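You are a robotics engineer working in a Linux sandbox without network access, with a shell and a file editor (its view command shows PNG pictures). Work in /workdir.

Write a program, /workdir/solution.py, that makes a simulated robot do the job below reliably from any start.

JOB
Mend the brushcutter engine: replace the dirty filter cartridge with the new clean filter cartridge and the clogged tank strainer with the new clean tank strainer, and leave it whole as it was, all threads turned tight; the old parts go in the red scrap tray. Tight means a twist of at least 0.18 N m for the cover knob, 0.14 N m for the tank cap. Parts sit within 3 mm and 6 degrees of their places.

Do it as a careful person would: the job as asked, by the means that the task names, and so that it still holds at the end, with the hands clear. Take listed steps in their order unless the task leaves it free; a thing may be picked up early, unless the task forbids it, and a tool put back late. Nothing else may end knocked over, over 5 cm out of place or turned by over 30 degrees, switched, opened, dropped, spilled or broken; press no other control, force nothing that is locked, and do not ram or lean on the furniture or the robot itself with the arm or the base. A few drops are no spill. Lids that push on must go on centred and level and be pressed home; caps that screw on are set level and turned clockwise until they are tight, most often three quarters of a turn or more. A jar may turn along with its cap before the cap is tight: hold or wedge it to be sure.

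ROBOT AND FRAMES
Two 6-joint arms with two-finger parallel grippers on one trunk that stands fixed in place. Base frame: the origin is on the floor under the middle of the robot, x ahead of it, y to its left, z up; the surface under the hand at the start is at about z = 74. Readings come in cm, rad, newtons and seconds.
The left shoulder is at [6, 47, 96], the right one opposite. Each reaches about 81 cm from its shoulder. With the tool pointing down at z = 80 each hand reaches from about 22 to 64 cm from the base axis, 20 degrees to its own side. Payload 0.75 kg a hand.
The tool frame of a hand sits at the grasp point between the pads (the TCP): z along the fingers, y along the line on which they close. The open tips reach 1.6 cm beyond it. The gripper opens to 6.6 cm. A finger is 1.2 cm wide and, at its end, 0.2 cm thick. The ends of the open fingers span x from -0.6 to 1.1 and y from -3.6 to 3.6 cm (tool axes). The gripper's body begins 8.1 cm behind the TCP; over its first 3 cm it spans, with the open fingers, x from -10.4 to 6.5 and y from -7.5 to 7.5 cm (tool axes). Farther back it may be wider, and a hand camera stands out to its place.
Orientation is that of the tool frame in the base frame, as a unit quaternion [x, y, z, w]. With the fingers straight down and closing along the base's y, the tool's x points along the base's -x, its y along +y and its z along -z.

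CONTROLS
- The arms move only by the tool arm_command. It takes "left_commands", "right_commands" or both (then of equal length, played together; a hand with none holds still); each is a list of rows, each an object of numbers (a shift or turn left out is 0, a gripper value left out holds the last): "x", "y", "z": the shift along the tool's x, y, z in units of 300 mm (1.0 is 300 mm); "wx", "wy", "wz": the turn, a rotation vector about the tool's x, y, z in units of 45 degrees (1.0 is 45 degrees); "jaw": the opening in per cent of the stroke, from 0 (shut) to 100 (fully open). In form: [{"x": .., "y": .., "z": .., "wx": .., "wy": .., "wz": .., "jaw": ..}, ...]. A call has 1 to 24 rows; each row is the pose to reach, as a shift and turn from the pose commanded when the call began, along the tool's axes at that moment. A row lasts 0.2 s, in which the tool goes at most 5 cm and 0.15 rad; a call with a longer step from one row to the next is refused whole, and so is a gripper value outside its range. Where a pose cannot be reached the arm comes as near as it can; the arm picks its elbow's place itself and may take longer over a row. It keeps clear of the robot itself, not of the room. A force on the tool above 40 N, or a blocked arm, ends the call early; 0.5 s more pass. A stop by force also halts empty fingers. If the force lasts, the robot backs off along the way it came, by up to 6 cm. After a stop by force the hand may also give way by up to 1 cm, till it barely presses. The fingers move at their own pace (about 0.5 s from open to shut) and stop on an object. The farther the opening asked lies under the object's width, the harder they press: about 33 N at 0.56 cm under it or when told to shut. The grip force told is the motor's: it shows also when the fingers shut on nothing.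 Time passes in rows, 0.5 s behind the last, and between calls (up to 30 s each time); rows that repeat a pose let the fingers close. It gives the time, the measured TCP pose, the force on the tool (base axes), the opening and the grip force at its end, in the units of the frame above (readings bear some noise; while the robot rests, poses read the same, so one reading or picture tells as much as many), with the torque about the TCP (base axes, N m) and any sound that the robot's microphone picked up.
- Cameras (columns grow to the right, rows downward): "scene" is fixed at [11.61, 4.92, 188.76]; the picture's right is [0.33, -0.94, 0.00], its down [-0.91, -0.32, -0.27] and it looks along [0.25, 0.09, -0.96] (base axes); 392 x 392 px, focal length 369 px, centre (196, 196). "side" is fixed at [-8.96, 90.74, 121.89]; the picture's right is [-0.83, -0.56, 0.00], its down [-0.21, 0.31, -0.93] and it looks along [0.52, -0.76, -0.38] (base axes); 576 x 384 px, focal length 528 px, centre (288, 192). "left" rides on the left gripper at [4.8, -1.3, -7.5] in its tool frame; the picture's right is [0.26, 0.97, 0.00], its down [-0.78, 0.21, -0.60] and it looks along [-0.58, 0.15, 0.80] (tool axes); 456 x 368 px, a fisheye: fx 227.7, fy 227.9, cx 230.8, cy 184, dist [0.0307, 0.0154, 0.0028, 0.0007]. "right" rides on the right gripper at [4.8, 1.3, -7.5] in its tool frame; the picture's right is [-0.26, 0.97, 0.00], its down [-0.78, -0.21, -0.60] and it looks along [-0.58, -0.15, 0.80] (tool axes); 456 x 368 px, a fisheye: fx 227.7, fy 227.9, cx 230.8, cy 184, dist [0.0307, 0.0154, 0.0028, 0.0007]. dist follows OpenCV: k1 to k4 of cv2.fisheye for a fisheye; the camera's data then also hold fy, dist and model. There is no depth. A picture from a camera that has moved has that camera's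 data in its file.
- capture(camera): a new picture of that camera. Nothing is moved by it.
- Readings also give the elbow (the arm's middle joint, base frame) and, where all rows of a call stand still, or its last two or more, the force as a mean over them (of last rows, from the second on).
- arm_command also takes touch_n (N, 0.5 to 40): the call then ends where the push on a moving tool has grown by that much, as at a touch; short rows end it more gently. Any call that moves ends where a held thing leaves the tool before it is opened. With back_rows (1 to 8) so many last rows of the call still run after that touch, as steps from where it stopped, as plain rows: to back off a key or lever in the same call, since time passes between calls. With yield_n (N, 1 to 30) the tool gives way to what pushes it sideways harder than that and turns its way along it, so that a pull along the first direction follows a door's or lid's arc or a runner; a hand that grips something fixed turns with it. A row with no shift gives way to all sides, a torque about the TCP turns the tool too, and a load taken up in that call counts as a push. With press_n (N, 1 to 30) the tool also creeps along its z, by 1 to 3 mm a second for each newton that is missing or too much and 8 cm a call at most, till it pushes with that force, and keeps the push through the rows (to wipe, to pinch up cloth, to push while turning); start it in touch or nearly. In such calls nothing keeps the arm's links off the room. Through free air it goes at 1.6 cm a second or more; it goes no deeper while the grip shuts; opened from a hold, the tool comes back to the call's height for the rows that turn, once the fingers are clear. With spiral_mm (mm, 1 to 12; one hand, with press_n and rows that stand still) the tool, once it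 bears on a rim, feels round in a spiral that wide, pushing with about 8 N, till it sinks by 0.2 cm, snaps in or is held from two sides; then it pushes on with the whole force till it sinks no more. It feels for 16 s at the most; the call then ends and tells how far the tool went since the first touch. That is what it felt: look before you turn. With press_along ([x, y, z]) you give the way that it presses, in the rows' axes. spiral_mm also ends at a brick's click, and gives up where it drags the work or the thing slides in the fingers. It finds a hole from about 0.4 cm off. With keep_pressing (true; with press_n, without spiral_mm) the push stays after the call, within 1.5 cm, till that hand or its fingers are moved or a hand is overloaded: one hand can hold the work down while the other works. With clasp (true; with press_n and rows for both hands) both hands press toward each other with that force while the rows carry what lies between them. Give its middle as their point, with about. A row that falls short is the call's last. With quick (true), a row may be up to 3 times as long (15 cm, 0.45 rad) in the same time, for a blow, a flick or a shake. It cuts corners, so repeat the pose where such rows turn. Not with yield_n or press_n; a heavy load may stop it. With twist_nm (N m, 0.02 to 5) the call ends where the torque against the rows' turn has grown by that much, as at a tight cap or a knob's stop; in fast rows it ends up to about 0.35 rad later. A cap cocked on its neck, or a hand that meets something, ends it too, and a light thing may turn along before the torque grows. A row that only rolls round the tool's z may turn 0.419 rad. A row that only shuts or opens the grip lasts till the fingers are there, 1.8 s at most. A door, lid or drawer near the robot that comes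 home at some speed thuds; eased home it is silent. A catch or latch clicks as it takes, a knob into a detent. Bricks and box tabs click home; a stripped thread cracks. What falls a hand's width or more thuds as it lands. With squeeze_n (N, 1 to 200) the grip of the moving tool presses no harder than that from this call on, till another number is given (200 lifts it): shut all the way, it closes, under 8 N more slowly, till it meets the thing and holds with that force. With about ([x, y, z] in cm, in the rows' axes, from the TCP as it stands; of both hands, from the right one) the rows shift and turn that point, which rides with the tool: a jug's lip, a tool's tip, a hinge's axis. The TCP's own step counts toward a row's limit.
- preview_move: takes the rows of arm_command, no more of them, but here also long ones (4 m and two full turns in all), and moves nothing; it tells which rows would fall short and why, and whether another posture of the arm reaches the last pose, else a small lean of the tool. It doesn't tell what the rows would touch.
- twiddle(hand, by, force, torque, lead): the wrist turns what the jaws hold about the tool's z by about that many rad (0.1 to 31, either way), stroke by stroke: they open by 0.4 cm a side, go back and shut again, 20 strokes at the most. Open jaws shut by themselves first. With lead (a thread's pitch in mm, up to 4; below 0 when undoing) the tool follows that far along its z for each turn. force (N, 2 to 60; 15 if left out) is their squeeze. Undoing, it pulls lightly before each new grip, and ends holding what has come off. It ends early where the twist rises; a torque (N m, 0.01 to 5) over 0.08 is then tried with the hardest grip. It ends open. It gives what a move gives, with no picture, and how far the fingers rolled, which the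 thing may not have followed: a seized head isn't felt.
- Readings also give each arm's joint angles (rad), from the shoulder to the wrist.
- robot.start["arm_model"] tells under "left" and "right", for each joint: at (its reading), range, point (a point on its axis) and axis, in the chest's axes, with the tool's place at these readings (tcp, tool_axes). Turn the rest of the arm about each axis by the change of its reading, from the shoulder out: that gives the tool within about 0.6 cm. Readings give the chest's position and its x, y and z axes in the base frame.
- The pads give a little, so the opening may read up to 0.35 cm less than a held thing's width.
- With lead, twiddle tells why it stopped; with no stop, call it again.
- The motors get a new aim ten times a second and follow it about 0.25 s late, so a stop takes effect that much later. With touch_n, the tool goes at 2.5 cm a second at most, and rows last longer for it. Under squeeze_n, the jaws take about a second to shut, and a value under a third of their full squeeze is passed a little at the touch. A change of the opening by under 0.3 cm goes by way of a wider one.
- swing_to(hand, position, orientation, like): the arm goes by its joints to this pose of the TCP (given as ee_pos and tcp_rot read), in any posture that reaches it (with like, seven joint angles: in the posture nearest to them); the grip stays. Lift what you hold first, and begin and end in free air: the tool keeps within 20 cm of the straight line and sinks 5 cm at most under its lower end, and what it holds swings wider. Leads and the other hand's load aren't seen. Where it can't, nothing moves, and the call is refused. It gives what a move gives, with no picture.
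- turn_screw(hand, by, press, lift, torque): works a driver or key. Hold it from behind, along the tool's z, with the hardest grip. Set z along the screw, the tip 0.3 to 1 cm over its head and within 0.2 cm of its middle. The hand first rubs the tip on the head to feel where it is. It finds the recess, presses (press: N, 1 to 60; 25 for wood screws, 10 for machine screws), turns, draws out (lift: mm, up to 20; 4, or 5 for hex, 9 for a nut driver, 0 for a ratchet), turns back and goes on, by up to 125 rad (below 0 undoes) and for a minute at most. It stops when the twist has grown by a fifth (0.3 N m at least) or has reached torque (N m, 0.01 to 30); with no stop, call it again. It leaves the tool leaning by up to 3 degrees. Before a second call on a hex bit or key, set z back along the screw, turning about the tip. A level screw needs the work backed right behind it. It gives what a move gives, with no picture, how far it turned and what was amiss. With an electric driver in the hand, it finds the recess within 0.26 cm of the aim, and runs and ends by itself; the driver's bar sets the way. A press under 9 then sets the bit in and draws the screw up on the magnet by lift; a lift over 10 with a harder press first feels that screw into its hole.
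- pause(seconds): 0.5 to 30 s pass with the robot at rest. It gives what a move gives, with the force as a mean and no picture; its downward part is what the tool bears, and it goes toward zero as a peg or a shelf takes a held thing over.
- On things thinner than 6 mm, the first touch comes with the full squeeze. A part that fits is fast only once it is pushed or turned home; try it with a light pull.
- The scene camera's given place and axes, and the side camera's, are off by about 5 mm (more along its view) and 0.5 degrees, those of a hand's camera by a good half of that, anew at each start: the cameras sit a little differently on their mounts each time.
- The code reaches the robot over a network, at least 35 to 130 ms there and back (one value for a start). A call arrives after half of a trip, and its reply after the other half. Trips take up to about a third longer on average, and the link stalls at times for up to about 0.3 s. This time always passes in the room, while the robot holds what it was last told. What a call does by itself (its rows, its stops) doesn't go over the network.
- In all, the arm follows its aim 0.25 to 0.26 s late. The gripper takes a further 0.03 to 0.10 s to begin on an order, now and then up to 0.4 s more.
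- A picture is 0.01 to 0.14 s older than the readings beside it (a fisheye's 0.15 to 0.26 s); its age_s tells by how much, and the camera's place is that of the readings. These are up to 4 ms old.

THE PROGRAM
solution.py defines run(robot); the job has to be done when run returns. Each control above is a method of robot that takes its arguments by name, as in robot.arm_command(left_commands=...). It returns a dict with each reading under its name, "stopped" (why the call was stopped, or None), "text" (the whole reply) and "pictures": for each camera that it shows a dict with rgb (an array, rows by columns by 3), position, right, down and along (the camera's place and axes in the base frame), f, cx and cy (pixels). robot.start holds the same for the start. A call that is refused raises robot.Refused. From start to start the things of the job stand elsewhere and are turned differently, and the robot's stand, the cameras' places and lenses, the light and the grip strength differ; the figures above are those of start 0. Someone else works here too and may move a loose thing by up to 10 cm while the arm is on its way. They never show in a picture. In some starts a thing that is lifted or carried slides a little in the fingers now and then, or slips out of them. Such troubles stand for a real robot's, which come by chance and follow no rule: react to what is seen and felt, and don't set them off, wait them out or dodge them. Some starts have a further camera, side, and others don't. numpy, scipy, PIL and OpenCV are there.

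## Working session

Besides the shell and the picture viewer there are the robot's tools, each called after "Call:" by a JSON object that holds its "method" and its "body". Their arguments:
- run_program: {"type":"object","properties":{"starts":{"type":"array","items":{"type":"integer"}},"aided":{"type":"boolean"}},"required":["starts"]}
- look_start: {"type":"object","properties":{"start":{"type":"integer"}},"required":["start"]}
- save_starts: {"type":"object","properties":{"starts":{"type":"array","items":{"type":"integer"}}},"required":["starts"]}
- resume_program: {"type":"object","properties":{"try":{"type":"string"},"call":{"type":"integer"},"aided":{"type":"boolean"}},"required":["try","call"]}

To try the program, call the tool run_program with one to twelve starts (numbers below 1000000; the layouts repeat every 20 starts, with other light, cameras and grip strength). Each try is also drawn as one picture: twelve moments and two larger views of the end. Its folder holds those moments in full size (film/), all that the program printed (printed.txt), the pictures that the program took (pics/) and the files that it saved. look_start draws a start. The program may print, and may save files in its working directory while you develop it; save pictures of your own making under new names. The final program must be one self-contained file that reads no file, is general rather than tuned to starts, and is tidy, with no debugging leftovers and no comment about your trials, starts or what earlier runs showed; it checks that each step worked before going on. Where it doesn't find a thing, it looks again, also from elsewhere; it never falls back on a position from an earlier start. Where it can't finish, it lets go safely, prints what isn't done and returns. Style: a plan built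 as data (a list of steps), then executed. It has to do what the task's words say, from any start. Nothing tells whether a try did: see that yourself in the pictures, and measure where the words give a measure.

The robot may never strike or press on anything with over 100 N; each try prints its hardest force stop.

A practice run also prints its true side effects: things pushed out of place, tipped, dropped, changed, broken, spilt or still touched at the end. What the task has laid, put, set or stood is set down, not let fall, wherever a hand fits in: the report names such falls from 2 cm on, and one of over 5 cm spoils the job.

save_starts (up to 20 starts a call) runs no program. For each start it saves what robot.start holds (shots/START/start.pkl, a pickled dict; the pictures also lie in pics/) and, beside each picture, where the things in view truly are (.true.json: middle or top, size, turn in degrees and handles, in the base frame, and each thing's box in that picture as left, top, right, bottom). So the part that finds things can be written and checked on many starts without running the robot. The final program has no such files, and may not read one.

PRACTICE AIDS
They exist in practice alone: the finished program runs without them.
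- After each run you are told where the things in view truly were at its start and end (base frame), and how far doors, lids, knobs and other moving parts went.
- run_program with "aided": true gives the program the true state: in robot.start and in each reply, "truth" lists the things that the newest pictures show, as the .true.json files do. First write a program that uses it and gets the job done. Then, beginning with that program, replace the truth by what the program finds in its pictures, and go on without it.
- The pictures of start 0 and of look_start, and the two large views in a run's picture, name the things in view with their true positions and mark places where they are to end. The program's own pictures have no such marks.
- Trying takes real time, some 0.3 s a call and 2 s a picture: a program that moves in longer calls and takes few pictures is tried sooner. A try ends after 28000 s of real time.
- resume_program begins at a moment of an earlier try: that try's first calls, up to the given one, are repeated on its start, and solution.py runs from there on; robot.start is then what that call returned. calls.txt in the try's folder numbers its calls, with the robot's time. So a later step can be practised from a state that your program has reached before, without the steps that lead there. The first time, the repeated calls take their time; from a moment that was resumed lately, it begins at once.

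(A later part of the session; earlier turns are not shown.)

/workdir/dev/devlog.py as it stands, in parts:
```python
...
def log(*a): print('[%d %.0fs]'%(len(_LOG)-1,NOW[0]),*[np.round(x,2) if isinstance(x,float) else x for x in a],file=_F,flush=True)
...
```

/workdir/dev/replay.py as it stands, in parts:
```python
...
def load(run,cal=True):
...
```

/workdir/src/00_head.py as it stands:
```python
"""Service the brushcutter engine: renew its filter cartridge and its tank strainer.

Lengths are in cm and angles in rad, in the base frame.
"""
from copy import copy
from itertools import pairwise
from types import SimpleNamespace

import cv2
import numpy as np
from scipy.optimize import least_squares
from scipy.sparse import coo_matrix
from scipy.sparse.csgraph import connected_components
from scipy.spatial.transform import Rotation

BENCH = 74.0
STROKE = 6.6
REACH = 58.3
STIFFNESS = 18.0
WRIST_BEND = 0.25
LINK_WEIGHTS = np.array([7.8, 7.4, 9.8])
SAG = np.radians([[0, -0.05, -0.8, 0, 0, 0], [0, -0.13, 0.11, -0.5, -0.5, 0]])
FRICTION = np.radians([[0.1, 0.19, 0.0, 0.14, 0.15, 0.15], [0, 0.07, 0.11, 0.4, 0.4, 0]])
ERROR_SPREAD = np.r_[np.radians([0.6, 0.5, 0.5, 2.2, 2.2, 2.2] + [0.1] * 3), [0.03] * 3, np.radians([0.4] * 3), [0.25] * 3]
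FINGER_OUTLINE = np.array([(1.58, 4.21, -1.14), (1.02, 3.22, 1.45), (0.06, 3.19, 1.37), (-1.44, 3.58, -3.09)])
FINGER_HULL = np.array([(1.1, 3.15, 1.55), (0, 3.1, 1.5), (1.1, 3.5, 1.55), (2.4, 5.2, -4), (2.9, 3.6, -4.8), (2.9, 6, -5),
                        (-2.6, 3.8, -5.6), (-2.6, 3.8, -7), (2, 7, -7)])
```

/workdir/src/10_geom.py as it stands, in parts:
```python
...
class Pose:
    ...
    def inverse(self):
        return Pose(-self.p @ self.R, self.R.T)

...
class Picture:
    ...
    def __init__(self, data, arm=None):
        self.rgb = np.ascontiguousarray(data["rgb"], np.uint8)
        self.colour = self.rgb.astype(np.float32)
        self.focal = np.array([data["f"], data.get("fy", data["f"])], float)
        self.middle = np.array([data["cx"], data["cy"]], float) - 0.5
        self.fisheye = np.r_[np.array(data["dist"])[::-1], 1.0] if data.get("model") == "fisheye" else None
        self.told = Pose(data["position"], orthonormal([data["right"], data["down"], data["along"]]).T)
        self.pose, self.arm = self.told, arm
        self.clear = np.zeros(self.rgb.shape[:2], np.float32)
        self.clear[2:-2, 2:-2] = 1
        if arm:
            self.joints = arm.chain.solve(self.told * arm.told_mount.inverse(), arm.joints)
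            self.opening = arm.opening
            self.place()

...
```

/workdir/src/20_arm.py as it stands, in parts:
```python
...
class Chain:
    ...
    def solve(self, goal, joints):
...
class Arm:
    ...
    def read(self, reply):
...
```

```bash
cd /workdir && cat dev/devlog.py dev/e5.py dev/e6.py dev/replay.py dev/recal.py
```

```text
# ---- development harness
import pickle as _pk, time as _tm
np.set_printoptions(precision=2,suppress=True,linewidth=170)
_LOG=[]; TRUTH={}; _F=open('dev.txt','w'); NOW=[0,0]
def log(*a): print('[%d %.0fs]'%(len(_LOG)-1,NOW[0]),*[np.round(x,2) if isinstance(x,float) else x for x in a],file=_F,flush=True)
def tru(n):
    for k,t in TRUTH.items():
        if k.endswith(n) or k.startswith(n): return t
def T(n): return np.array(tru(n)['centre'],float)
def tr(n):
    t=tru(n); return (t['centre'],t['yaw'],t['tilt']) if t else None
class Spy:
    def __init__(s,r): s.r=r; s.start=r.start; s.Refused=r.Refused; s.note('start',{},r.start)
    def note(s,n,kw,o):
        _LOG.append((n,kw,o)); NOW[0]=o.get('t',NOW[0]); s.last=o
        for t in o.get('truth',[]): TRUTH[t['name']]=t
        extra={k:v for k,v in o.items() if v is not None and not k.startswith(('left','right','chest')) and k not in('text','truth','pictures','t','taken','arm_model')}
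        if extra: log('   !!',extra)
    def __getattr__(s,n):
        def f(**kw): o=getattr(s.r,n)(**kw); s.note(n,kw,o); return o
        return f
KEEP={}
_run=globals().get('run')
def run(robot):
    try: (globals().get('main') or _run)(Spy(robot))
    finally: _pk.dump(_LOG,open('log.pkl','wb')); _pk.dump(KEEP,open('keep.pkl','wb'))
SURVEY={'left':[((32,42,110),0,0),((44,34,100),0,70),((44,30,100),0,-70),((42,16,98),30,0),((30,16,108),0,-20),((44,8,99),25,30),((40,26,98),0,20),((28,48,106),0,0)],
 'right':[((34,-24,108),0,0),((36,-10,99),0,-70),((38,-10,99),0,70),((44,-4,98),32,0),((28,-2,104),0,0),((46,-12,100),10,25),((28,-48,106),0,0)]}
def reachable(arm,p,lean=0,sw=0):
    while arm.stretch(Pose(p,arm.aimed(p,lean,sw)))>REACH and lean<1: lean+=DEG
    return Pose(p,arm.aimed(p,lean,sw))
def survey(robot):
    arms=[Arm(robot,'left'),Arm(robot,'right')]; pics=[Picture(robot.start['pictures'][a.side],a) for a in arms]
    arms[1].move(reachable(arms[1],(28,-48,106)))
    for a in arms:
        for p,l,s in SURVEY[a.side]:
            g=reachable(a,p,l*DEG,s*DEG); a.move(g,rest=4,swing=0.3,quick=True); pics.append(a.look()); log('sv',a.pose.error_to(g)*[1,1,1,57,57,57])
    for a in arms: find_mount(a,[p for p in pics if p.arm is a]); KEEP[a.side+'_mount']=(a.seen_mount.p,a.seen_mount.R)
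    t=_tm.process_time(); spots,doubt=calibrate(arms,pics); log('calib',len(spots),doubt/DEG,_tm.process_time()-t)
    for a in arms: log(a.errors/ERROR_SPREAD); KEEP[a.side]=a.errors
    KEEP['spots']=spots; KEEP['nsurvey']=len(_LOG)
    return arms,pics
SH={'knob':Shape([(1.46,0),(0.29,0),(1.55,-0.2)],0.1),'cap':Shape([(2.6,-0.25),(2.4,0),(2.6,-3)]),'cover':Shape([(3.22,-1.65),(3.62,-2.05),(1.82,0),(1.82,-1.5)]),
 'cart':Shape([(2.7,0),(0.97,0)]),'str':Shape([(1.75,0),(1.32,0)])}
def top(n): c=T(n); c[2]=tru(n)['foot_top_z'][1]; return c
def P(a,p,l=0,s=0): p=np.array(p,float); return Pose(p,a.aimed(p,l*DEG,s*DEG))
def go(a,g,h=99,**k):
    a.move(Pose([*a.pose.p[:2],max(h,a.pose.p[2])],a.pose.R),Pose([*g.p[:2],max(h,g.p[2])],g.R),g,rest=1,**k)
def see(a,sh,c,span=2,sp=(1,1,0.3,.003,.003,1)):
    f=find(a.look(),SH[sh],Pose(c),span,sp)
    log('see',sh,*((f[0].p,f[0].score,f[0].R[:2,2]/DEG) if f else ())); return f[0].p if f and f[0].score>0.4 else np.array(c)
def views(a,c,l):
    for d,ll,s in((4,l,0),(7,l,40),(7,l,-40),(5,l+25,0)):
        g=P(a,c,ll,s)*Pose((0,0,-d))
        if a.reaches(g): a.move(g,rest=1); a.look()
def down(a,g):
    for d in(1.0,0.4,0): a.move(g*Pose((0,0,-d)),step=1,rest=2)
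    log('down',a.pose.error_to(g)[:3])
def stroke(a,c,ang,pitch,**k):
    s=a.pose; ax=s.outer(s.inner(c)*(1,0,1)); n=int(abs(ang)/0.13)+1
    return a.guide([s.turned(t*UP,ax).raised(pitch*t/2/np.pi) for t in np.linspace(0,ang,n+1)[1:]],**k)
def unscrew(a,n,sh,c,l,S,up,pitch):
    go(a,P(a,c,l)*Pose((0,0,-4))); c=see(a,sh,c); t=c+up*UP; c0=c.copy()
    a.move(P(a,t,l,-S)*Pose((0,0,-3)),swing=0.3,quick=True); see(a,sh,c); down(a,P(a,t,l,-S)); w=tru(n)['size'][0]
    for k in range(14):
        c=see(a,sh,c,1); a.jaws(0,30); log('grip',a.opening,a.grip_force,a.pose.p-c,a.force,a.torque,tr(n),'ang',bearing(a.pose.R[:,1])/DEG-tru(n)['yaw']); a.ease()
        for s in range(2):
            stroke(a,c,S*DEG,pitch); log('  turned',a.pose.p-c,a.force,a.torque,a.opening,tr(n),tr('filter cover')[1] if sh=='knob' else '',tr('brushcutter')); a.ease()
        p1=a.pose; free=True
        for d in(0.25,0.5,1):
            a.guide(a.line(a.pose.raised(d),step=0.3)); log('lift',a.pose.p[2]-p1.p[2],a.force,tr(n))
            if a.force[2]<-9: free=False; break
        if free: break
        a.ease(); a.jaws(6.6); c=c+pitch*2*S/360*UP; a.move(P(a,c+up*UP,l,-S),swing=0.3,quick=True,rest=3); a.settle(P(a,c+up*UP,l,-S),0.12,tries=2)
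    else: raise Failed('stuck')
    a.move(p1.raised(4),step=0.5); log('out',tr(n),tr('brushcutter'),a.opening); a.move(P(a,p1.p+4*UP,l,0),rest=1); see(a,sh,c+4*UP,1,(1,1,.5,.1,.1,1)); return c0
def park(a,n,xy,h,up,l):
    p=np.array([*xy,BENCH+h+up]); g=next(P(a,p,l,s) for s in(0,30,-30,60,-60,90,-90) if a.reaches(P(a,p,l,s)))
    go(a,g.raised(2),h=max(97,a.pose.p[2])); a.look(); a.move(g.raised(0.4),step=0.5); a.follow(a.line(g.raised(-0.3),step=0.3)); log('set',a.pose.p-g.p,tr(n)); a.jaws(6.6); a.move(g*Pose((0,0,-4)),rest=1); a.look(); a.move(g.raised(12),rest=1); a.look(); log('parked',tr(n))
def pull(a,n,sh,c,l,up,by):
    go(a,P(a,c,l)*Pose((0,0,-4))); views(a,c,l); a.move(P(a,c,l)*Pose((0,0,-4)),rest=1); c=see(a,sh,c); g=P(a,c+up*UP,l); down(a,g); a.jaws(0,20); log('grip',a.opening); a.look()
    for d in(0.7,2,by): a.move(g.raised(d),step=0.6,rest=1); log('pull',a.pose.p-g.p,a.force,tr(n),tr('brushcutter'))
    see(a,sh,c+by*UP,1,(1,1,.5,.1,.1,1))
def main(robot):
    (L,R),pics=survey(robot); robot.capture(camera='scene')
    c=top('cover knob'); a=min((L,R),key=lambda a:length(c-a.shoulder)); sg=1 if a is L else -1
    l=next(l for l in(0,10,20,25,30,35) if a.reaches(P(a,c+7*UP,l))); S=max(s for s in range(10,100,10) if a.reaches(P(a,c+4*UP,l,s)) and a.reaches(P(a,c+4*UP,l,-s))); log(a.side,l,S)
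    spots=[(28,2),(28,-8),(28,12)] if c[0]>44 else [(55,-5),(54,-14),(26,-14)]
    try:
        c=unscrew(a,'cover knob','knob',c,l,S,0.1-1.6*(1-np.cos(l*DEG))+0.3*np.sin(l*DEG),0.15); park(a,'cover knob',spots[0],1.8,0.25,l)
        c[2]=89.6; pull(a,'filter cover','cover',c,l,0.45,8); park(a,'filter cover',spots[1],6.1,0.45,l)
        c[2]=87.5; go(a,P(a,c,l)*Pose((0,0,-6))); views(a,c,l); log(TRUTH.keys(),tru('dirty')); c[2]=top('dirty')[2]
        pull(a,'dirty','cart',c,l,-0.2,8); park(a,'dirty',spots[2],3.4,-0.2,l)
        c[2]=86; go(a,P(a,c,l)*Pose((0,0,-8))); views(a,c,l)
    except Failed as e: log('FAILED',e); a.jaws(6.6)
    go(a,P(a,(30,48*sg,106)))
    c=unscrew(L,'tank cap','cap',top('tank cap'),0,90,0.3,0.4); park(L,'tank cap',(56,18) if c[0]>40 else (50,20),3,0.3,0)
    c[2]=85; go(L,P(L,c+4*UP)); views(L,c,0); log(TRUTH.keys(),tru('clogged'))
import sys,pickle,glob,types
import numpy as np
np.set_printoptions(precision=2,suppress=True,linewidth=170)
exec(''.join(open(f).read() for f in sorted(glob.glob('/workdir/src/*.py'))))
def load(run,cal=True):
    L=pickle.load(open(run+'/log.pkl','rb')); keep=pickle.load(open(run+'/keep.pkl','rb'))
    r=SimpleNamespace(start=L[0][2]); arms={h:Arm(r,h) for h in('left','right')}; pics=[]; truth={}
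    if cal:
        for h in arms:
            if h+'_mount' in keep: arms[h].seen_mount=Pose(*keep[h+'_mount'])
            arms[h].calibrate(keep[h])
    for k,(n,kw,o) in enumerate(L):
        if 'left_ee_pos' in o:
            for a in arms.values(): a.read(o)
        for t in o.get('truth',[]): truth[t['name']]=t
        for c,p in o['pictures'].items():
            v=Picture(p,arms.get(c)); v.k=k; v.cam=c; v.truth=dict(truth); pics.append(v)
    return SimpleNamespace(L=L,arms=arms,pics=pics,hand=[p for p in pics if p.arm],truth=truth,keep=keep,at={p.k:p for p in pics})
import sys,time; sys.path.insert(0,'dev')
from replay import *
from multiprocessing import Pool
cv2.setNumThreads(1)
S={'cover knob':Shape([(1.46,0),(0.29,0),(1.55,-0.2)],0.1),'tank cap':Shape([(2.6,-0.25),(2.4,0),(2.6,-3)]),'filter cover':Shape([(3.22,-1.65),(3.62,-2.05),(1.82,0),(1.82,-1.5)])}
def job(run):
    r=load(run,False); ps=[p for p in r.hand if p.k<=r.keep['nsurvey']]; A=list(r.arms.values()); out=[run]
    for a in A: find_mount(a,[p for p in ps if p.arm is a])
    spots,d=calibrate(A,ps); out.append('%d %.2f'%(len(spots),d/DEG))
    for p in r.hand: p.place()
    for a in A:
        out.append('\n  '+np.array2string(a.errors/ERROR_SPREAD,precision=1)); r.keep[a.side]=a.errors; r.keep[a.side+'_mount']=(a.seen_mount.p,a.seen_mount.R)
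    r.keep['spots']=spots; pickle.dump(r.keep,open(run+'/keep.pkl','wb'))
    if '006' in run:
      for n,sh in S.items():
        c=np.array(r.truth[n]['centre'],float); c[2]=r.truth[n]['foot_top_z'][1]
        for h in r.arms:
            F=[f[0].p-c for p in r.hand if p.cam==h and length(p.pose.p-c)<20 for f in [find(p,sh,Pose(c),2)] if f and f[0].score>0.45]
            if len(F)>1: out.append('\n   %s %s %d %s %s'%(n,h,len(F),np.mean(F,0),np.std(F,0)))
    return ' '.join(out)
for o in Pool(2).imap(job,sys.argv[1:]): print(o)
```

```bash
cd /workdir && cat > tmp/t.py <<'E'
import sys; sys.path.insert(0,'dev')
from replay import *
r=load('runs/008_start0')
for k in (0,5,6,7,8):
    n,kw,o=r.L[k]
    print(k,n,{a:b for a,b in o.items() if a.startswith('right') and a!='right_elbow'})
    for c,p in o['pictures'].items(): print('   ',c,{a:b for a,b in p.items() if a!='rgb'})
print(r.L[0][2]['truth'])
E
python tmp/t.py; cat dev/draw.py dev/prof.py dev/sheet.py
```

```text
0 start {'right_ee_pos': [34.29, -8.09, 104.0], 'right_tcp_rot': [-0.002, 1.0, -0.007, -0.004], 'right_contact_force': [0.2, -0.6, -0.1], 'right_torque': [-0.01, 0.0, -0.02], 'right_grip_width': 6.6, 'right_finger_force': 0.1, 'right_joint angles': [0.942, 0.459, 0.0, 0.988, -0.002, 1.71, 0.937]}
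    scene {'position': array([ 11.61,   4.92, 188.76]), 'right': array([ 0.33, -0.94,  0.  ]), 'down': array([-0.91, -0.32, -0.27]), 'along': array([ 0.25,  0.09, -0.96]), 'f': 368.8, 'cx': 196.0, 'cy': 196.0, 'age_s': 0.076}
    right {'position': array([ 29.53,  -6.56, 111.32]), 'right': array([ 0.25,  0.97, -0.01]), 'down': array([ 0.78, -0.2 ,  0.59]), 'along': array([ 0.57, -0.16, -0.81]), 'f': 227.7, 'cx': 230.8, 'cy': 184.0, 'fy': 227.9, 'dist': array([0.03, 0.02, 0.  , 0.  ]), 'model': 'fisheye', 'age_s': 0.242}
    left {'position': array([ 23.47,  20.08, 120.57]), 'right': array([-0.25,  0.97,  0.01]), 'down': array([0.78, 0.2 , 0.59]), 'along': array([ 0.57,  0.16, -0.81]), 'f': 227.7, 'cx': 230.8, 'cy': 184.0, 'fy': 227.9, 'dist': array([0.03, 0.02, 0.  , 0.  ]), 'model': 'fisheye', 'age_s': 0.187}
    side {'position': array([ -8.96,  90.74, 121.89]), 'right': array([-0.83, -0.56,  0.  ]), 'down': array([-0.21,  0.31, -0.93]), 'along': array([ 0.52, -0.76, -0.38]), 'f': 527.5, 'cx': 288.0, 'cy': 192.0, 'age_s': 0.088}
5 pause {'right_ee_pos': [27.87, -47.73, 105.95], 'right_tcp_rot': [0.022, 1.0, 0.0, -0.004], 'right_contact_force': [1.6, -0.1, 1.0], 'right_mean force': [2.17, 0.58, 0.68], 'right_torque': [0.01, -0.07, 0.03], 'right_grip_width': 6.6, 'right_finger_force': 0.2, 'right_joint angles': [-0.033, -0.457, 0.0, 2.016, 0.0, 1.593, 0.01]}
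6 capture {}
    left {'position': array([ 26.9 ,  41.5 , 117.34]), 'right': array([-0.07,  1.  ,  0.01]), 'down': array([0.8 , 0.05, 0.59]), 'along': array([ 0.59,  0.05, -0.81]), 'f': 227.7, 'cx': 230.8, 'cy': 184.0, 'fy': 227.9, 'dist': array([0.03, 0.02, 0.  , 0.  ]), 'model': 'fisheye', 'age_s': 0.189}
7 arm_command {'right_ee_pos': [27.86, -47.75, 105.93], 'right_tcp_rot': [0.022, 1.0, 0.0, -0.005], 'right_contact_force': [0.7, 0.4, 1.0], 'right_mean force': [1.8, -0.12, 0.43], 'right_torque': [0.06, -0.05, 0.01], 'right_grip_width': 6.6, 'right_finger_force': 0.1, 'right_joint angles': [-0.033, -0.459, 0.0, 2.018, 0.0, 1.593, 0.01]}
8 pause {'right_ee_pos': [27.85, -47.76, 105.92], 'right_tcp_rot': [0.022, 1.0, 0.0, -0.005], 'right_contact_force': [1.9, 0.0, 0.7], 'right_mean force': [1.75, 0.05, 0.29], 'right_torque': [0.02, -0.05, -0.04], 'right_grip_width': 6.6, 'right_finger_force': 0.0, 'right_joint angles': [-0.033, -0.459, 0.0, 2.018, 0.0, 1.593, 0.01]}
[{'name': 'brushcutter engine', 'centre': [37.3, 7.6, 83.1], 'size': [31.0, 17.0, 18.3], 'yaw': -86.0, 'tilt': 0, 'foot_top_z': [74.0, 92.3]}, {'name': 'clean filter cartridge', 'centre': [50.4, 30.7, 75.7], 'size': [5.4, 5.4, 3.4], 'yaw': -38.0, 'tilt': 0, 'foot_top_z': [74.0, 77.4]}, {'name': 'clean tank strainer', 'centre': [25.0, 42.4, 76.1], 'size': [3.5, 3.5, 4.2], 'yaw': 33.0, 'tilt': 0, 'foot_top_z': [74.0, 78.2]}, {'name': 'filter cover', 'centre': [38.1, -2.4, 86.5], 'size': [7.3, 7.3, 6.1], 'yaw': -86.0, 'tilt': 0, 'foot_top_z': [83.5, 89.6]}, {'name': 'cover knob', 'centre': [38.1, -2.4, 90.5], 'size': [3.4, 3.4, 1.8], 'yaw': -86.0, 'tilt': 0, 'foot_top_z': [89.6, 91.4]}, {'name': 'tank cap', 'centre': [35.0, 18.0, 84.1], 'size': [5.2, 5.2, 3.0], 'yaw': -86.0, 'tilt': 0, 'foot_top_z': [82.6, 85.6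]}, {'name': 'engine scrap', 'top': [44.4, -21.7, 74.4], 'size': [15.4, 17.4], 'yaw': -117.0}, {'name': 'red scrap tray', 'centre': [44.4, -21.7, 75.5], 'size': [16.0, 18.0, 3.0], 'yaw': -117.0, 'tilt': 0, 'foot_top_z': [74.0, 77.0]}, {'name': 'service parts tray', 'centre': [37.5, 34.0, 74.6], 'size': [15.0, 17.0, 1.2], 'yaw': -90.0, 'tilt': 0, 'foot_top_z': [74.0, 75.2]}]
import cv2,numpy as np
def overlay(p,items,half=None,size=400,c=None):
    """items: (shape,pose,colour)"""
    px=np.vstack([p.pixels(po.outer(s.points)) for s,po,_ in items]); 
    if c is None: c=(px.max(0)+px.min(0))/2
    half=half or max(20,np.ptp(px,axis=0).max()*0.7); k=size/2/half
    M=np.array([[k,0,size/2-k*c[0]],[0,k,size/2-k*c[1]]])
    im=cv2.warpAffine(p.rgb[...,::-1].copy(),M,(size,size),flags=cv2.INTER_CUBIC); im=(255*(im/255)**0.75).astype(np.uint8)
    for s,po,col in items:
        for u in p.pixels(po.outer(s.points[s.visible(po.inner(p.pose.p))])):
            cv2.circle(im,tuple(np.round((M@np.r_[u,1])*16).astype(int).tolist()),16,col,-1,cv2.LINE_AA,4)
    cv2.putText(im,'%s %s %.2f'%(getattr(p,'k',''),getattr(p,'cam',''),getattr(items[0][1],'score',0)),(4,14),0,0.5,(0,255,255),1)
    return im
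from replay import *
def rzmap(pics,c,rs,zs,lobes=0,yaw=0):
    a=np.linspace(0,2*np.pi,72,endpoint=False); out=0;n=0
    Rr,Z,A=np.meshgrid(rs,zs,a,indexing='ij')
    def P(A): 
        r=Rr*(1+lobes*np.cos(6*(A-yaw))); return (c+np.stack([r*np.cos(A),r*np.sin(A),Z],-1)).reshape(len(rs),-1,3)
    for p in pics:
        u=p.pixels(P(A)); t=unit(p.pixels(P(A+0.01))-u); nn=t[...,::-1]*(1,-1)
        g=length(p.sample(p.colour,u+0.6*nn)-p.sample(p.colour,u-0.6*nn)); h=length(p.sample(p.colour,u+0.6*t)-p.sample(p.colour,u-0.6*t)); m=p.sample(p.clear,u)>0.99
        e=np.maximum(g-2*h,0); out=out+(m*np.sqrt(e)).reshape(Rr.shape).sum(2); n=n+m.reshape(Rr.shape).sum(2)
    return out/(n+20)
def show(M,rs,zs,k=4):
    im=cv2.applyColorMap((255*M.T[::-1]/M.max()).astype(np.uint8),cv2.COLORMAP_INFERNO); im=cv2.resize(im,None,fx=k,fy=k,interpolation=0)
    pk=(M==cv2.dilate(M,np.ones((9,9))))&(M>0.45*M.max())
    print([(float(round(rs[i],2)),float(round(zs[j],2)),float(round(M[i,j],1))) for i,j in sorted(np.argwhere(pk).tolist(),key=lambda a:-M[tuple(a)])[:8]])
    for r in range(0,int(rs[-1])+1): cv2.line(im,(int((r-rs[0])/(rs[1]-rs[0])*k),0),(int((r-rs[0])/(rs[1]-rs[0])*k),9999),(90,90,90))
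    for z in range(int(zs[0]),int(zs[-1])+1): y=int((zs[-1]-z)/(zs[1]-zs[0])*k); cv2.line(im,(0,y),(9999,y),(90,90,90)); cv2.putText(im,str(z),(0,y),0,0.4,(255,255,255))
    return im
import sys,glob,cv2,numpy as np,os
def sheet(files,cols=4,k=1.0,out='tmp/a.png',crop=None):
    ims=[]
    for f in files:
        im=cv2.imread(f) if isinstance(f,str) else f
        if crop: im=im[crop[1]:crop[3],crop[0]:crop[2]]
        im=cv2.resize(im,None,fx=k,fy=k,interpolation=cv2.INTER_CUBIC if k>1 else cv2.INTER_AREA)
        if isinstance(f,str): cv2.putText(im,os.path.basename(f)[:-4],(5,15),0,0.5,(0,255,255),1)
        ims.append(im)
    H=max(i.shape[0] for i in ims); W=max(i.shape[1] for i in ims)
    cols=min(cols,len(ims)); rows=-(-len(ims)//cols); S=np.zeros((rows*H,cols*W,3),np.uint8)
    for n,i in enumerate(ims): S[n//cols*H:n//cols*H+i.shape[0],n%cols*W:n%cols*W+i.shape[1]]=i
    cv2.imwrite(out,S)
if __name__=='__main__':
    sheet(sys.argv[3:],int(sys.argv[1]),float(sys.argv[2]))
```

```bash
cd /workdir && python - <<'E'
import re
s=open('src/10_geom.py').read()
s=s.replace("""            self.joints = arm.chain.solve(self.told * arm.told_mount.inverse(), arm.joints)
            self.opening = arm.opening
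""","""            self.joints, self.opening = arm.joints, arm.opening
""")
open('src/10_geom.py','w').write(s)
E
python dev/recal.py runs/006_start{0,3,4,7,8,9,12,17}; grep -h "grip" runs/008_start0/dev.txt | head -16; python - <<'E'
import pickle
L=pickle.load(open('/workdir/runs/008_start0/log.pkl','rb')); print(L[0][2]['arm_model']['left']['range'])
E
```

```text
runs/006_start0 332 0.19 
  [ 0.3 -0.9 -0.2 -0.3  0.8  0.  -0.8 -0.7 -0.   0.5 -1.2 -2.3  0.8  0.4 -0.2 -0.3  0.2 -0.8] 
  [-0.9 -1.2 -0.6  1.2  0.9  0.   1.2  1.3  0.  -0.1  1.1  1.4  0.4  1.6 -0.6  0.3 -0.2 -0. ] 
   cover knob right 7 [-0.51  0.3  -0.03] [0.06 0.05 0.08] 
   tank cap left 4 [-0.54  0.07 -0.1 ] [0.03 0.04 0.06] 
   filter cover right 6 [-0.5   0.31 -0.04] [0.05 0.07 0.07]
runs/006_start3 230 0.23 
  [ 1.7 -1.1 -0.3 -2.  -0.2  2.1  0.2  0.  -0.1 -0.3 -0.5  0.5  1.2  1.2 -1.1 -0.2 -0.9 -0.4] 
  [ 0.8  0.1  0.5 -1.2  0.   0.4  0.2  0.   0.  -0.2  0.7 -0.9 -0.3 -0.2  0.5  0.2  0.9  1.2] 
   cover knob right 7 [ 0.07 -0.06  0.11] [0.04 0.02 0.07] 
   tank cap left 4 [ 0.21  0.09 -0.06] [0.05 0.01 0.03] 
   filter cover right 6 [ 0.09 -0.04  0.13] [0.04 0.02 0.08]
runs/006_start4 310 0.15 
  [ 0.3 -0.1 -0.9 -0.7  0.2  0.   0.6  0.4 -0.  -0.1  0.6 -3.   0.7  0.8 -0.2 -0.2 -0.1  0.1] 
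  [-0.4  0.   0.6  0.9 -0.6 -2.5  0.1  0.2 -0.1  0.5  1.8 -0.5 -0.  -0.3 -0.3  0.2  0.1  1.2] 
   cover knob left 2 [ 0.25  0.26 -0.17] [0.02 0.04 0.03] 
   cover knob right 6 [ 0.18  0.42 -0.05] [0.03 0.04 0.05] 
   tank cap left 4 [ 0.02  0.36 -0.06] [0.08 0.07 0.06] 
   filter cover left 2 [ 0.23  0.29 -0.11] [0.03 0.05 0.02] 
   filter cover right 6 [0.16 0.41 0.01] [0.01 0.02 0.02]
runs/006_start7 400 0.19 
  [-1.2  1.1 -0.6  1.6  0.   0.4 -0.7  1.3 -0.  -1.4 -0.5  1.9 -0.1 -1.5  0.8  0.1  1.1  0. ] 
  [-0.5 -1.4  2.2  0.7 -0.6 -0.7  1.7  0.9 -0.   0.2  2.4  5.4  0.2  1.1 -0.3 -0.1 -1.1  2.6] 
   cover knob right 7 [ 0.15 -0.05  0.05] [0.07 0.1  0.07] 
   tank cap left 4 [ 0.19 -0.05 -0.05] [0.04 0.03 0.02] 
   filter cover right 6 [ 0.17 -0.06  0.07] [0.08 0.08 0.04]
runs/006_start8 152 0.23 
  [-0.3  0.4 -0.8  0.4  0.2  0.9 -0.4 -0.2 -0.   0.2 -1.5 -0.3 -0.4 -0.4  0.2  0.3  0.3 -0.2] 
  [ 1.  -0.2 -1.  -1.5  0.2 -0.2 -0.7 -0.7 -0.   1.2  1.9  0.7 -0.2  0.3  0.7 -0.3 -0.2 -0.3] 
   cover knob right 4 [ 0.12 -0.3   0.01] [0.04 0.05 0.14] 
   tank cap left 6 [ 0.09 -0.07  0.04] [0.05 0.04 0.1 ] 
   filter cover right 3 [ 0.11 -0.29  0.05] [0.05 0.04 0.18]
runs/006_start9 163 0.21 
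  [ 1.6  0.3 -0.  -1.3 -1.  -0.6  1.6 -0.7  0.   1.3  0.4 -1.5  0.5 -0.5 -1.  -0.5 -0.7 -0.2] 
  [-0.3  0.7  0.5 -0.4  0.5 -0.6  0.8  0.4 -0.   0.   1.6 -0.8 -0.1 -1.2 -0.2  0.5  0.7  0.5] 
   cover knob right 6 [ 0.14 -0.31 -0.01] [0.02 0.03 0.06] 
   tank cap left 5 [ 0.35 -0.27 -0.11] [0.05 0.04 0.02] 
   filter cover right 6 [ 0.14 -0.29  0.06] [0.02 0.03 0.05]
runs/006_start12 166 0.23 
  [ 0.6 -0.4  0.5 -1.3  1.1  1.6 -0.4 -0.5 -0.1 -1.4 -0.2  0.8  0.5 -0.4 -0.4 -0.1  0.1 -0.4] 
  [ 0.3  0.2  1.2  0.3  0.   1.  -0.7  0.1  0.   1.6  0.5 -1.6  0.1 -0.8  0.2  0.1 -0.1  1.4] 
   cover knob right 5 [-0.67  0.38 -0.03] [0.06 0.09 0.07] 
   tank cap left 5 [-0.73  0.5   0.01] [0.07 0.04 0.05] 
   filter cover right 6 [-0.62  0.4  -0.02] [0.05 0.06 0.05]
runs/006_start17 209 0.16 
  [ 0.2 -0.6  0.7  0.2 -0.1 -0.8  0.8 -0.9  0.  -0.9  0.  -1.   0.1 -0.  -0.1 -0.1  0.6 -0.3] 
  [-0.4 -0.1  1.3  0.4  0.1 -1.4 -0.8 -0.5 -0.1  1.   1.3 -1.3  0.1 -0.6 -0.2  0.1 -0.5  0.5] 
   cover knob left 2 [-0.22 -0.06 -0.08] [0.06 0.03 0.04] 
   cover knob right 6 [-0.16 -0.04 -0.13] [0.05 0.08 0.1 ] 
   tank cap left 4 [-0.21 -0.04 -0.03] [0.02 0.03 0.01] 
   filter cover right 5 [-0.16 -0.02 -0.06] [0.02 0.05 0.07]
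[73 99s] grip 3.49 32.9 [-0.04 -0.05 -0.18] [0.8 3.5 8.8] [-0.28  0.14  0.01] ([38.1, -2.4, 90.5], -86.0, 0) ang 141.09
[96 125s] grip 3.07 32.8 [-0.2   0.03  0.3 ] [4.2 7.1 0. ] [-0.17  0.14 -0.07] ([38.2, -2.4, 90.5], 80.0, 0) ang -25.21
[122 154s] grip 3.03 32.6 [-0.56  0.33  0.24] [1.1 3.4 8. ] [-0.39  0.23 -0.1 ] ([38.7, -2.7, 90.6], -106.0, 0) ang 160.76
[147 182s] grip 3.05 32.3 [-0.28  0.08 -0.07] [1.5 4.  9.6] [-0.47  0.29 -0.1 ] ([38.9, -2.8, 90.6], 76.0, 0) ang -21.97
[176 213s] grip 3.05 33.6 [-0.17  0.04 -0.04] [-1.6 -1.   5.3] [ 0.12  0.04 -0.01] ([39.0, -2.9, 90.7], -104.0, 0) ang 157.54
[197 237s] grip 3.04 33.0 [-0.52  0.22  0.17] [-1.  -1.9 -2.8] [ 0.   -0.2   0.05] ([39.5, -3.0, 90.7], 76.0, 0) ang -22.03
[219 262s] grip 3.02 32.8 [-0.26  0.1   0.27] [-1.3 -1.8  1.9] [-0.03  0.05 -0.06] ([39.7, -3.1, 90.8], -105.0, 0) ang 157.95
[241 288s] grip 3.02 33.1 [-0.5   0.42  0.27] [0.3 2.7 8.9] [-0.32  0.27 -0.09] ([40.3, -3.4, 90.8], 71.0, 0) ang -18.35
[267 316s] grip 3.04 32.9 [-0.44  0.27  0.29] [0.9 3.1 8.4] [-0.15  0.08 -0.05] ([40.7, -3.5, 90.9], -108.0, 0) ang 159.99
[294 345s] grip 3.03 32.7 [-0.32  0.16 -0.21] [2.4 3.3 8.3] [-0.18  0.13 -0.06] ([41.0, -3.7, 90.9], 72.0, 0) ang -20.79
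[321 373s] grip 3.02 32.8 [-0.4   0.12  0.18] [1.9 2.4 0. ] [-0.08 -0.05 -0.02] ([41.3, -3.8, 91.0], -106.0, 0) ang 157.9
[342 397s] grip 3.05 33.1 [-0.8   0.41  0.32] [-2.  -2.1 -0.2] [ 0.06 -0.01  0.04] ([42.1, -4.0, 91.0], 75.0, 0) ang -23.5
[367 426s] grip 3.06 32.6 [-0.58  0.18  0.97] [ 2.3  3.4 -0.4] [-0.07 -0.03  0.02] ([42.7, -4.1, 91.1], -106.0, 0) ang 156.17
[[-3.05433, 3.05433], [-1.81514, 1.22173], [0.0, 0.0], [0.03491, 3.10669], [-3.05433, 3.05433], [-1.8326, 2.19911], [-3.05433, 3.05433]]
```

```bash
cd /workdir && sed -i 's/\[0.03\] \* 3, np.radians(\[0.4\]/[0.01] * 3, np.radians([0.4]/' src/00_head.py && python dev/recal.py runs/006_start{0,3,4,7,8,9,12,17} | grep -v "filter cover"
```

```text
runs/006_start0 331 0.19 
  [ 0.3 -0.7 -0.1 -0.3  0.8  0.  -0.5 -0.5 -0.   0.7 -1.1 -1.3  0.7  0.2 -0.2 -0.3  0.2 -0.5] 
  [-0.9 -1.1 -0.8  1.2  0.9  0.   0.8  1.3  0.  -0.3  0.9  0.8  0.4  1.6 -0.6  0.3 -0.2 -0.2] 
   cover knob right 7 [-0.48  0.28 -0.02] [0.06 0.06 0.07] 
   tank cap left 4 [-0.55  0.07 -0.1 ] [0.04 0.04 0.05] 
runs/006_start3 228 0.23 
  [ 1.7 -1.1 -0.4 -2.  -0.2  2.1  0.4 -0.  -0.1 -0.3 -0.3  0.2  1.2  1.1 -1.1 -0.2 -0.9 -0.4] 
  [ 0.8  0.1  0.7 -1.2 -0.   0.4  0.1  0.   0.   0.   0.4 -0.4 -0.3 -0.2  0.5  0.2  1.   1.4] 
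   cover knob right 7 [ 0.07 -0.06  0.1 ] [0.04 0.02 0.07] 
   tank cap left 4 [ 0.22  0.09 -0.06] [0.06 0.02 0.03] 
runs/006_start4 311 0.15 
  [ 0.3 -0.1 -0.7 -0.7  0.2  0.   0.3  0.3 -0.   0.2  0.2 -1.6  0.8  0.7 -0.2 -0.2  0.   0.4] 
  [-0.4  0.2  0.8  0.8 -0.6 -2.5 -0.5  0.5 -0.1  0.7  1.4 -0.3  0.1 -0.5 -0.3  0.2  0.   1.5] 
   cover knob left 2 [ 0.25  0.27 -0.18] [0.03 0.03 0.02] 
   cover knob right 6 [ 0.18  0.42 -0.03] [0.03 0.04 0.06] 
   tank cap left 4 [ 0.02  0.38 -0.06] [0.08 0.06 0.06] 
runs/006_start7 397 0.18 
  [-1.3  1.2 -0.9  1.6  0.1  0.4 -0.5  0.9 -0.  -1.6 -0.1  1.2 -0.3 -1.1  0.8  0.1  1.   0. ] 
  [-0.5 -1.4  1.2  0.7 -0.4 -0.7  0.8  1.  -0.  -0.5  1.6  2.7  0.1  1.4 -0.3 -0.2 -1.   1.6] 
   cover knob right 7 [ 0.18 -0.04  0.07] [0.07 0.08 0.07] 
   tank cap left 4 [ 0.2  -0.11 -0.03] [0.04 0.04 0.03] 
runs/006_start8 153 0.23 
  [-0.3  0.5 -0.8  0.4  0.2  0.9  0.1 -0.1 -0.   0.4 -0.9 -0.3 -0.4 -0.5  0.2  0.3  0.3 -0.1] 
  [ 1.  -0.1 -1.  -1.5  0.2 -0.2 -1.3 -0.2 -0.   0.6  1.1  0.3 -0.2  0.2  0.7 -0.3 -0.2 -0.2] 
   cover knob right 4 [ 0.16 -0.31  0.02] [0.04 0.05 0.14] 
   tank cap left 6 [ 0.1  -0.05  0.05] [0.04 0.05 0.1 ] 
runs/006_start9 161 0.21 
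  [ 1.6  0.2  0.2 -1.3 -1.  -0.6  1.3 -0.4  0.   1.3  0.1 -0.9  0.4 -0.7 -1.  -0.5 -0.6 -0.2] 
  [-0.3  0.8  0.7 -0.4  0.5 -0.6  0.2  0.6 -0.   0.1  1.  -0.4 -0.  -1.3 -0.2  0.5  0.6  0.8] 
   cover knob right 6 [ 0.15 -0.31  0.01] [0.02 0.04 0.05] 
   tank cap left 5 [ 0.34 -0.26 -0.11] [0.06 0.03 0.02] 
runs/006_start12 166 0.23 
  [ 0.5 -0.5  0.4 -1.3  1.1  1.6 -0.4 -0.9 -0.1 -1.2 -0.   0.5  0.6 -0.3 -0.3 -0.1  0.1 -0.6] 
  [ 0.4  0.4  1.6  0.3 -0.1  1.1 -0.9  0.8  0.1  1.1  0.2 -0.9  0.2 -1.   0.3  0.1 -0.1  1.6] 
   cover knob right 5 [-0.66  0.44 -0.03] [0.07 0.11 0.08] 
   tank cap left 5 [-0.69  0.54 -0.01] [0.07 0.04 0.05] 
runs/006_start17 211 0.16 
  [ 0.1 -0.7  0.7  0.2 -0.1 -0.8  0.7 -1.1  0.  -0.7  0.  -0.4  0.2 -0.  -0.1 -0.1  0.6 -0.3] 
  [-0.3 -0.   1.6  0.4  0.  -1.4 -1.2 -0.1 -0.1  1.   0.9 -0.7  0.2 -0.8 -0.2  0.1 -0.6  0.9] 
   cover knob left 2 [-0.25 -0.01 -0.05] [0.08 0.04 0.07] 
   cover knob right 6 [-0.15 -0.01 -0.1 ] [0.06 0.09 0.1 ] 
   tank cap left 4 [-0.2  -0.01 -0.04] [0.02 0.03 0.02] 
```

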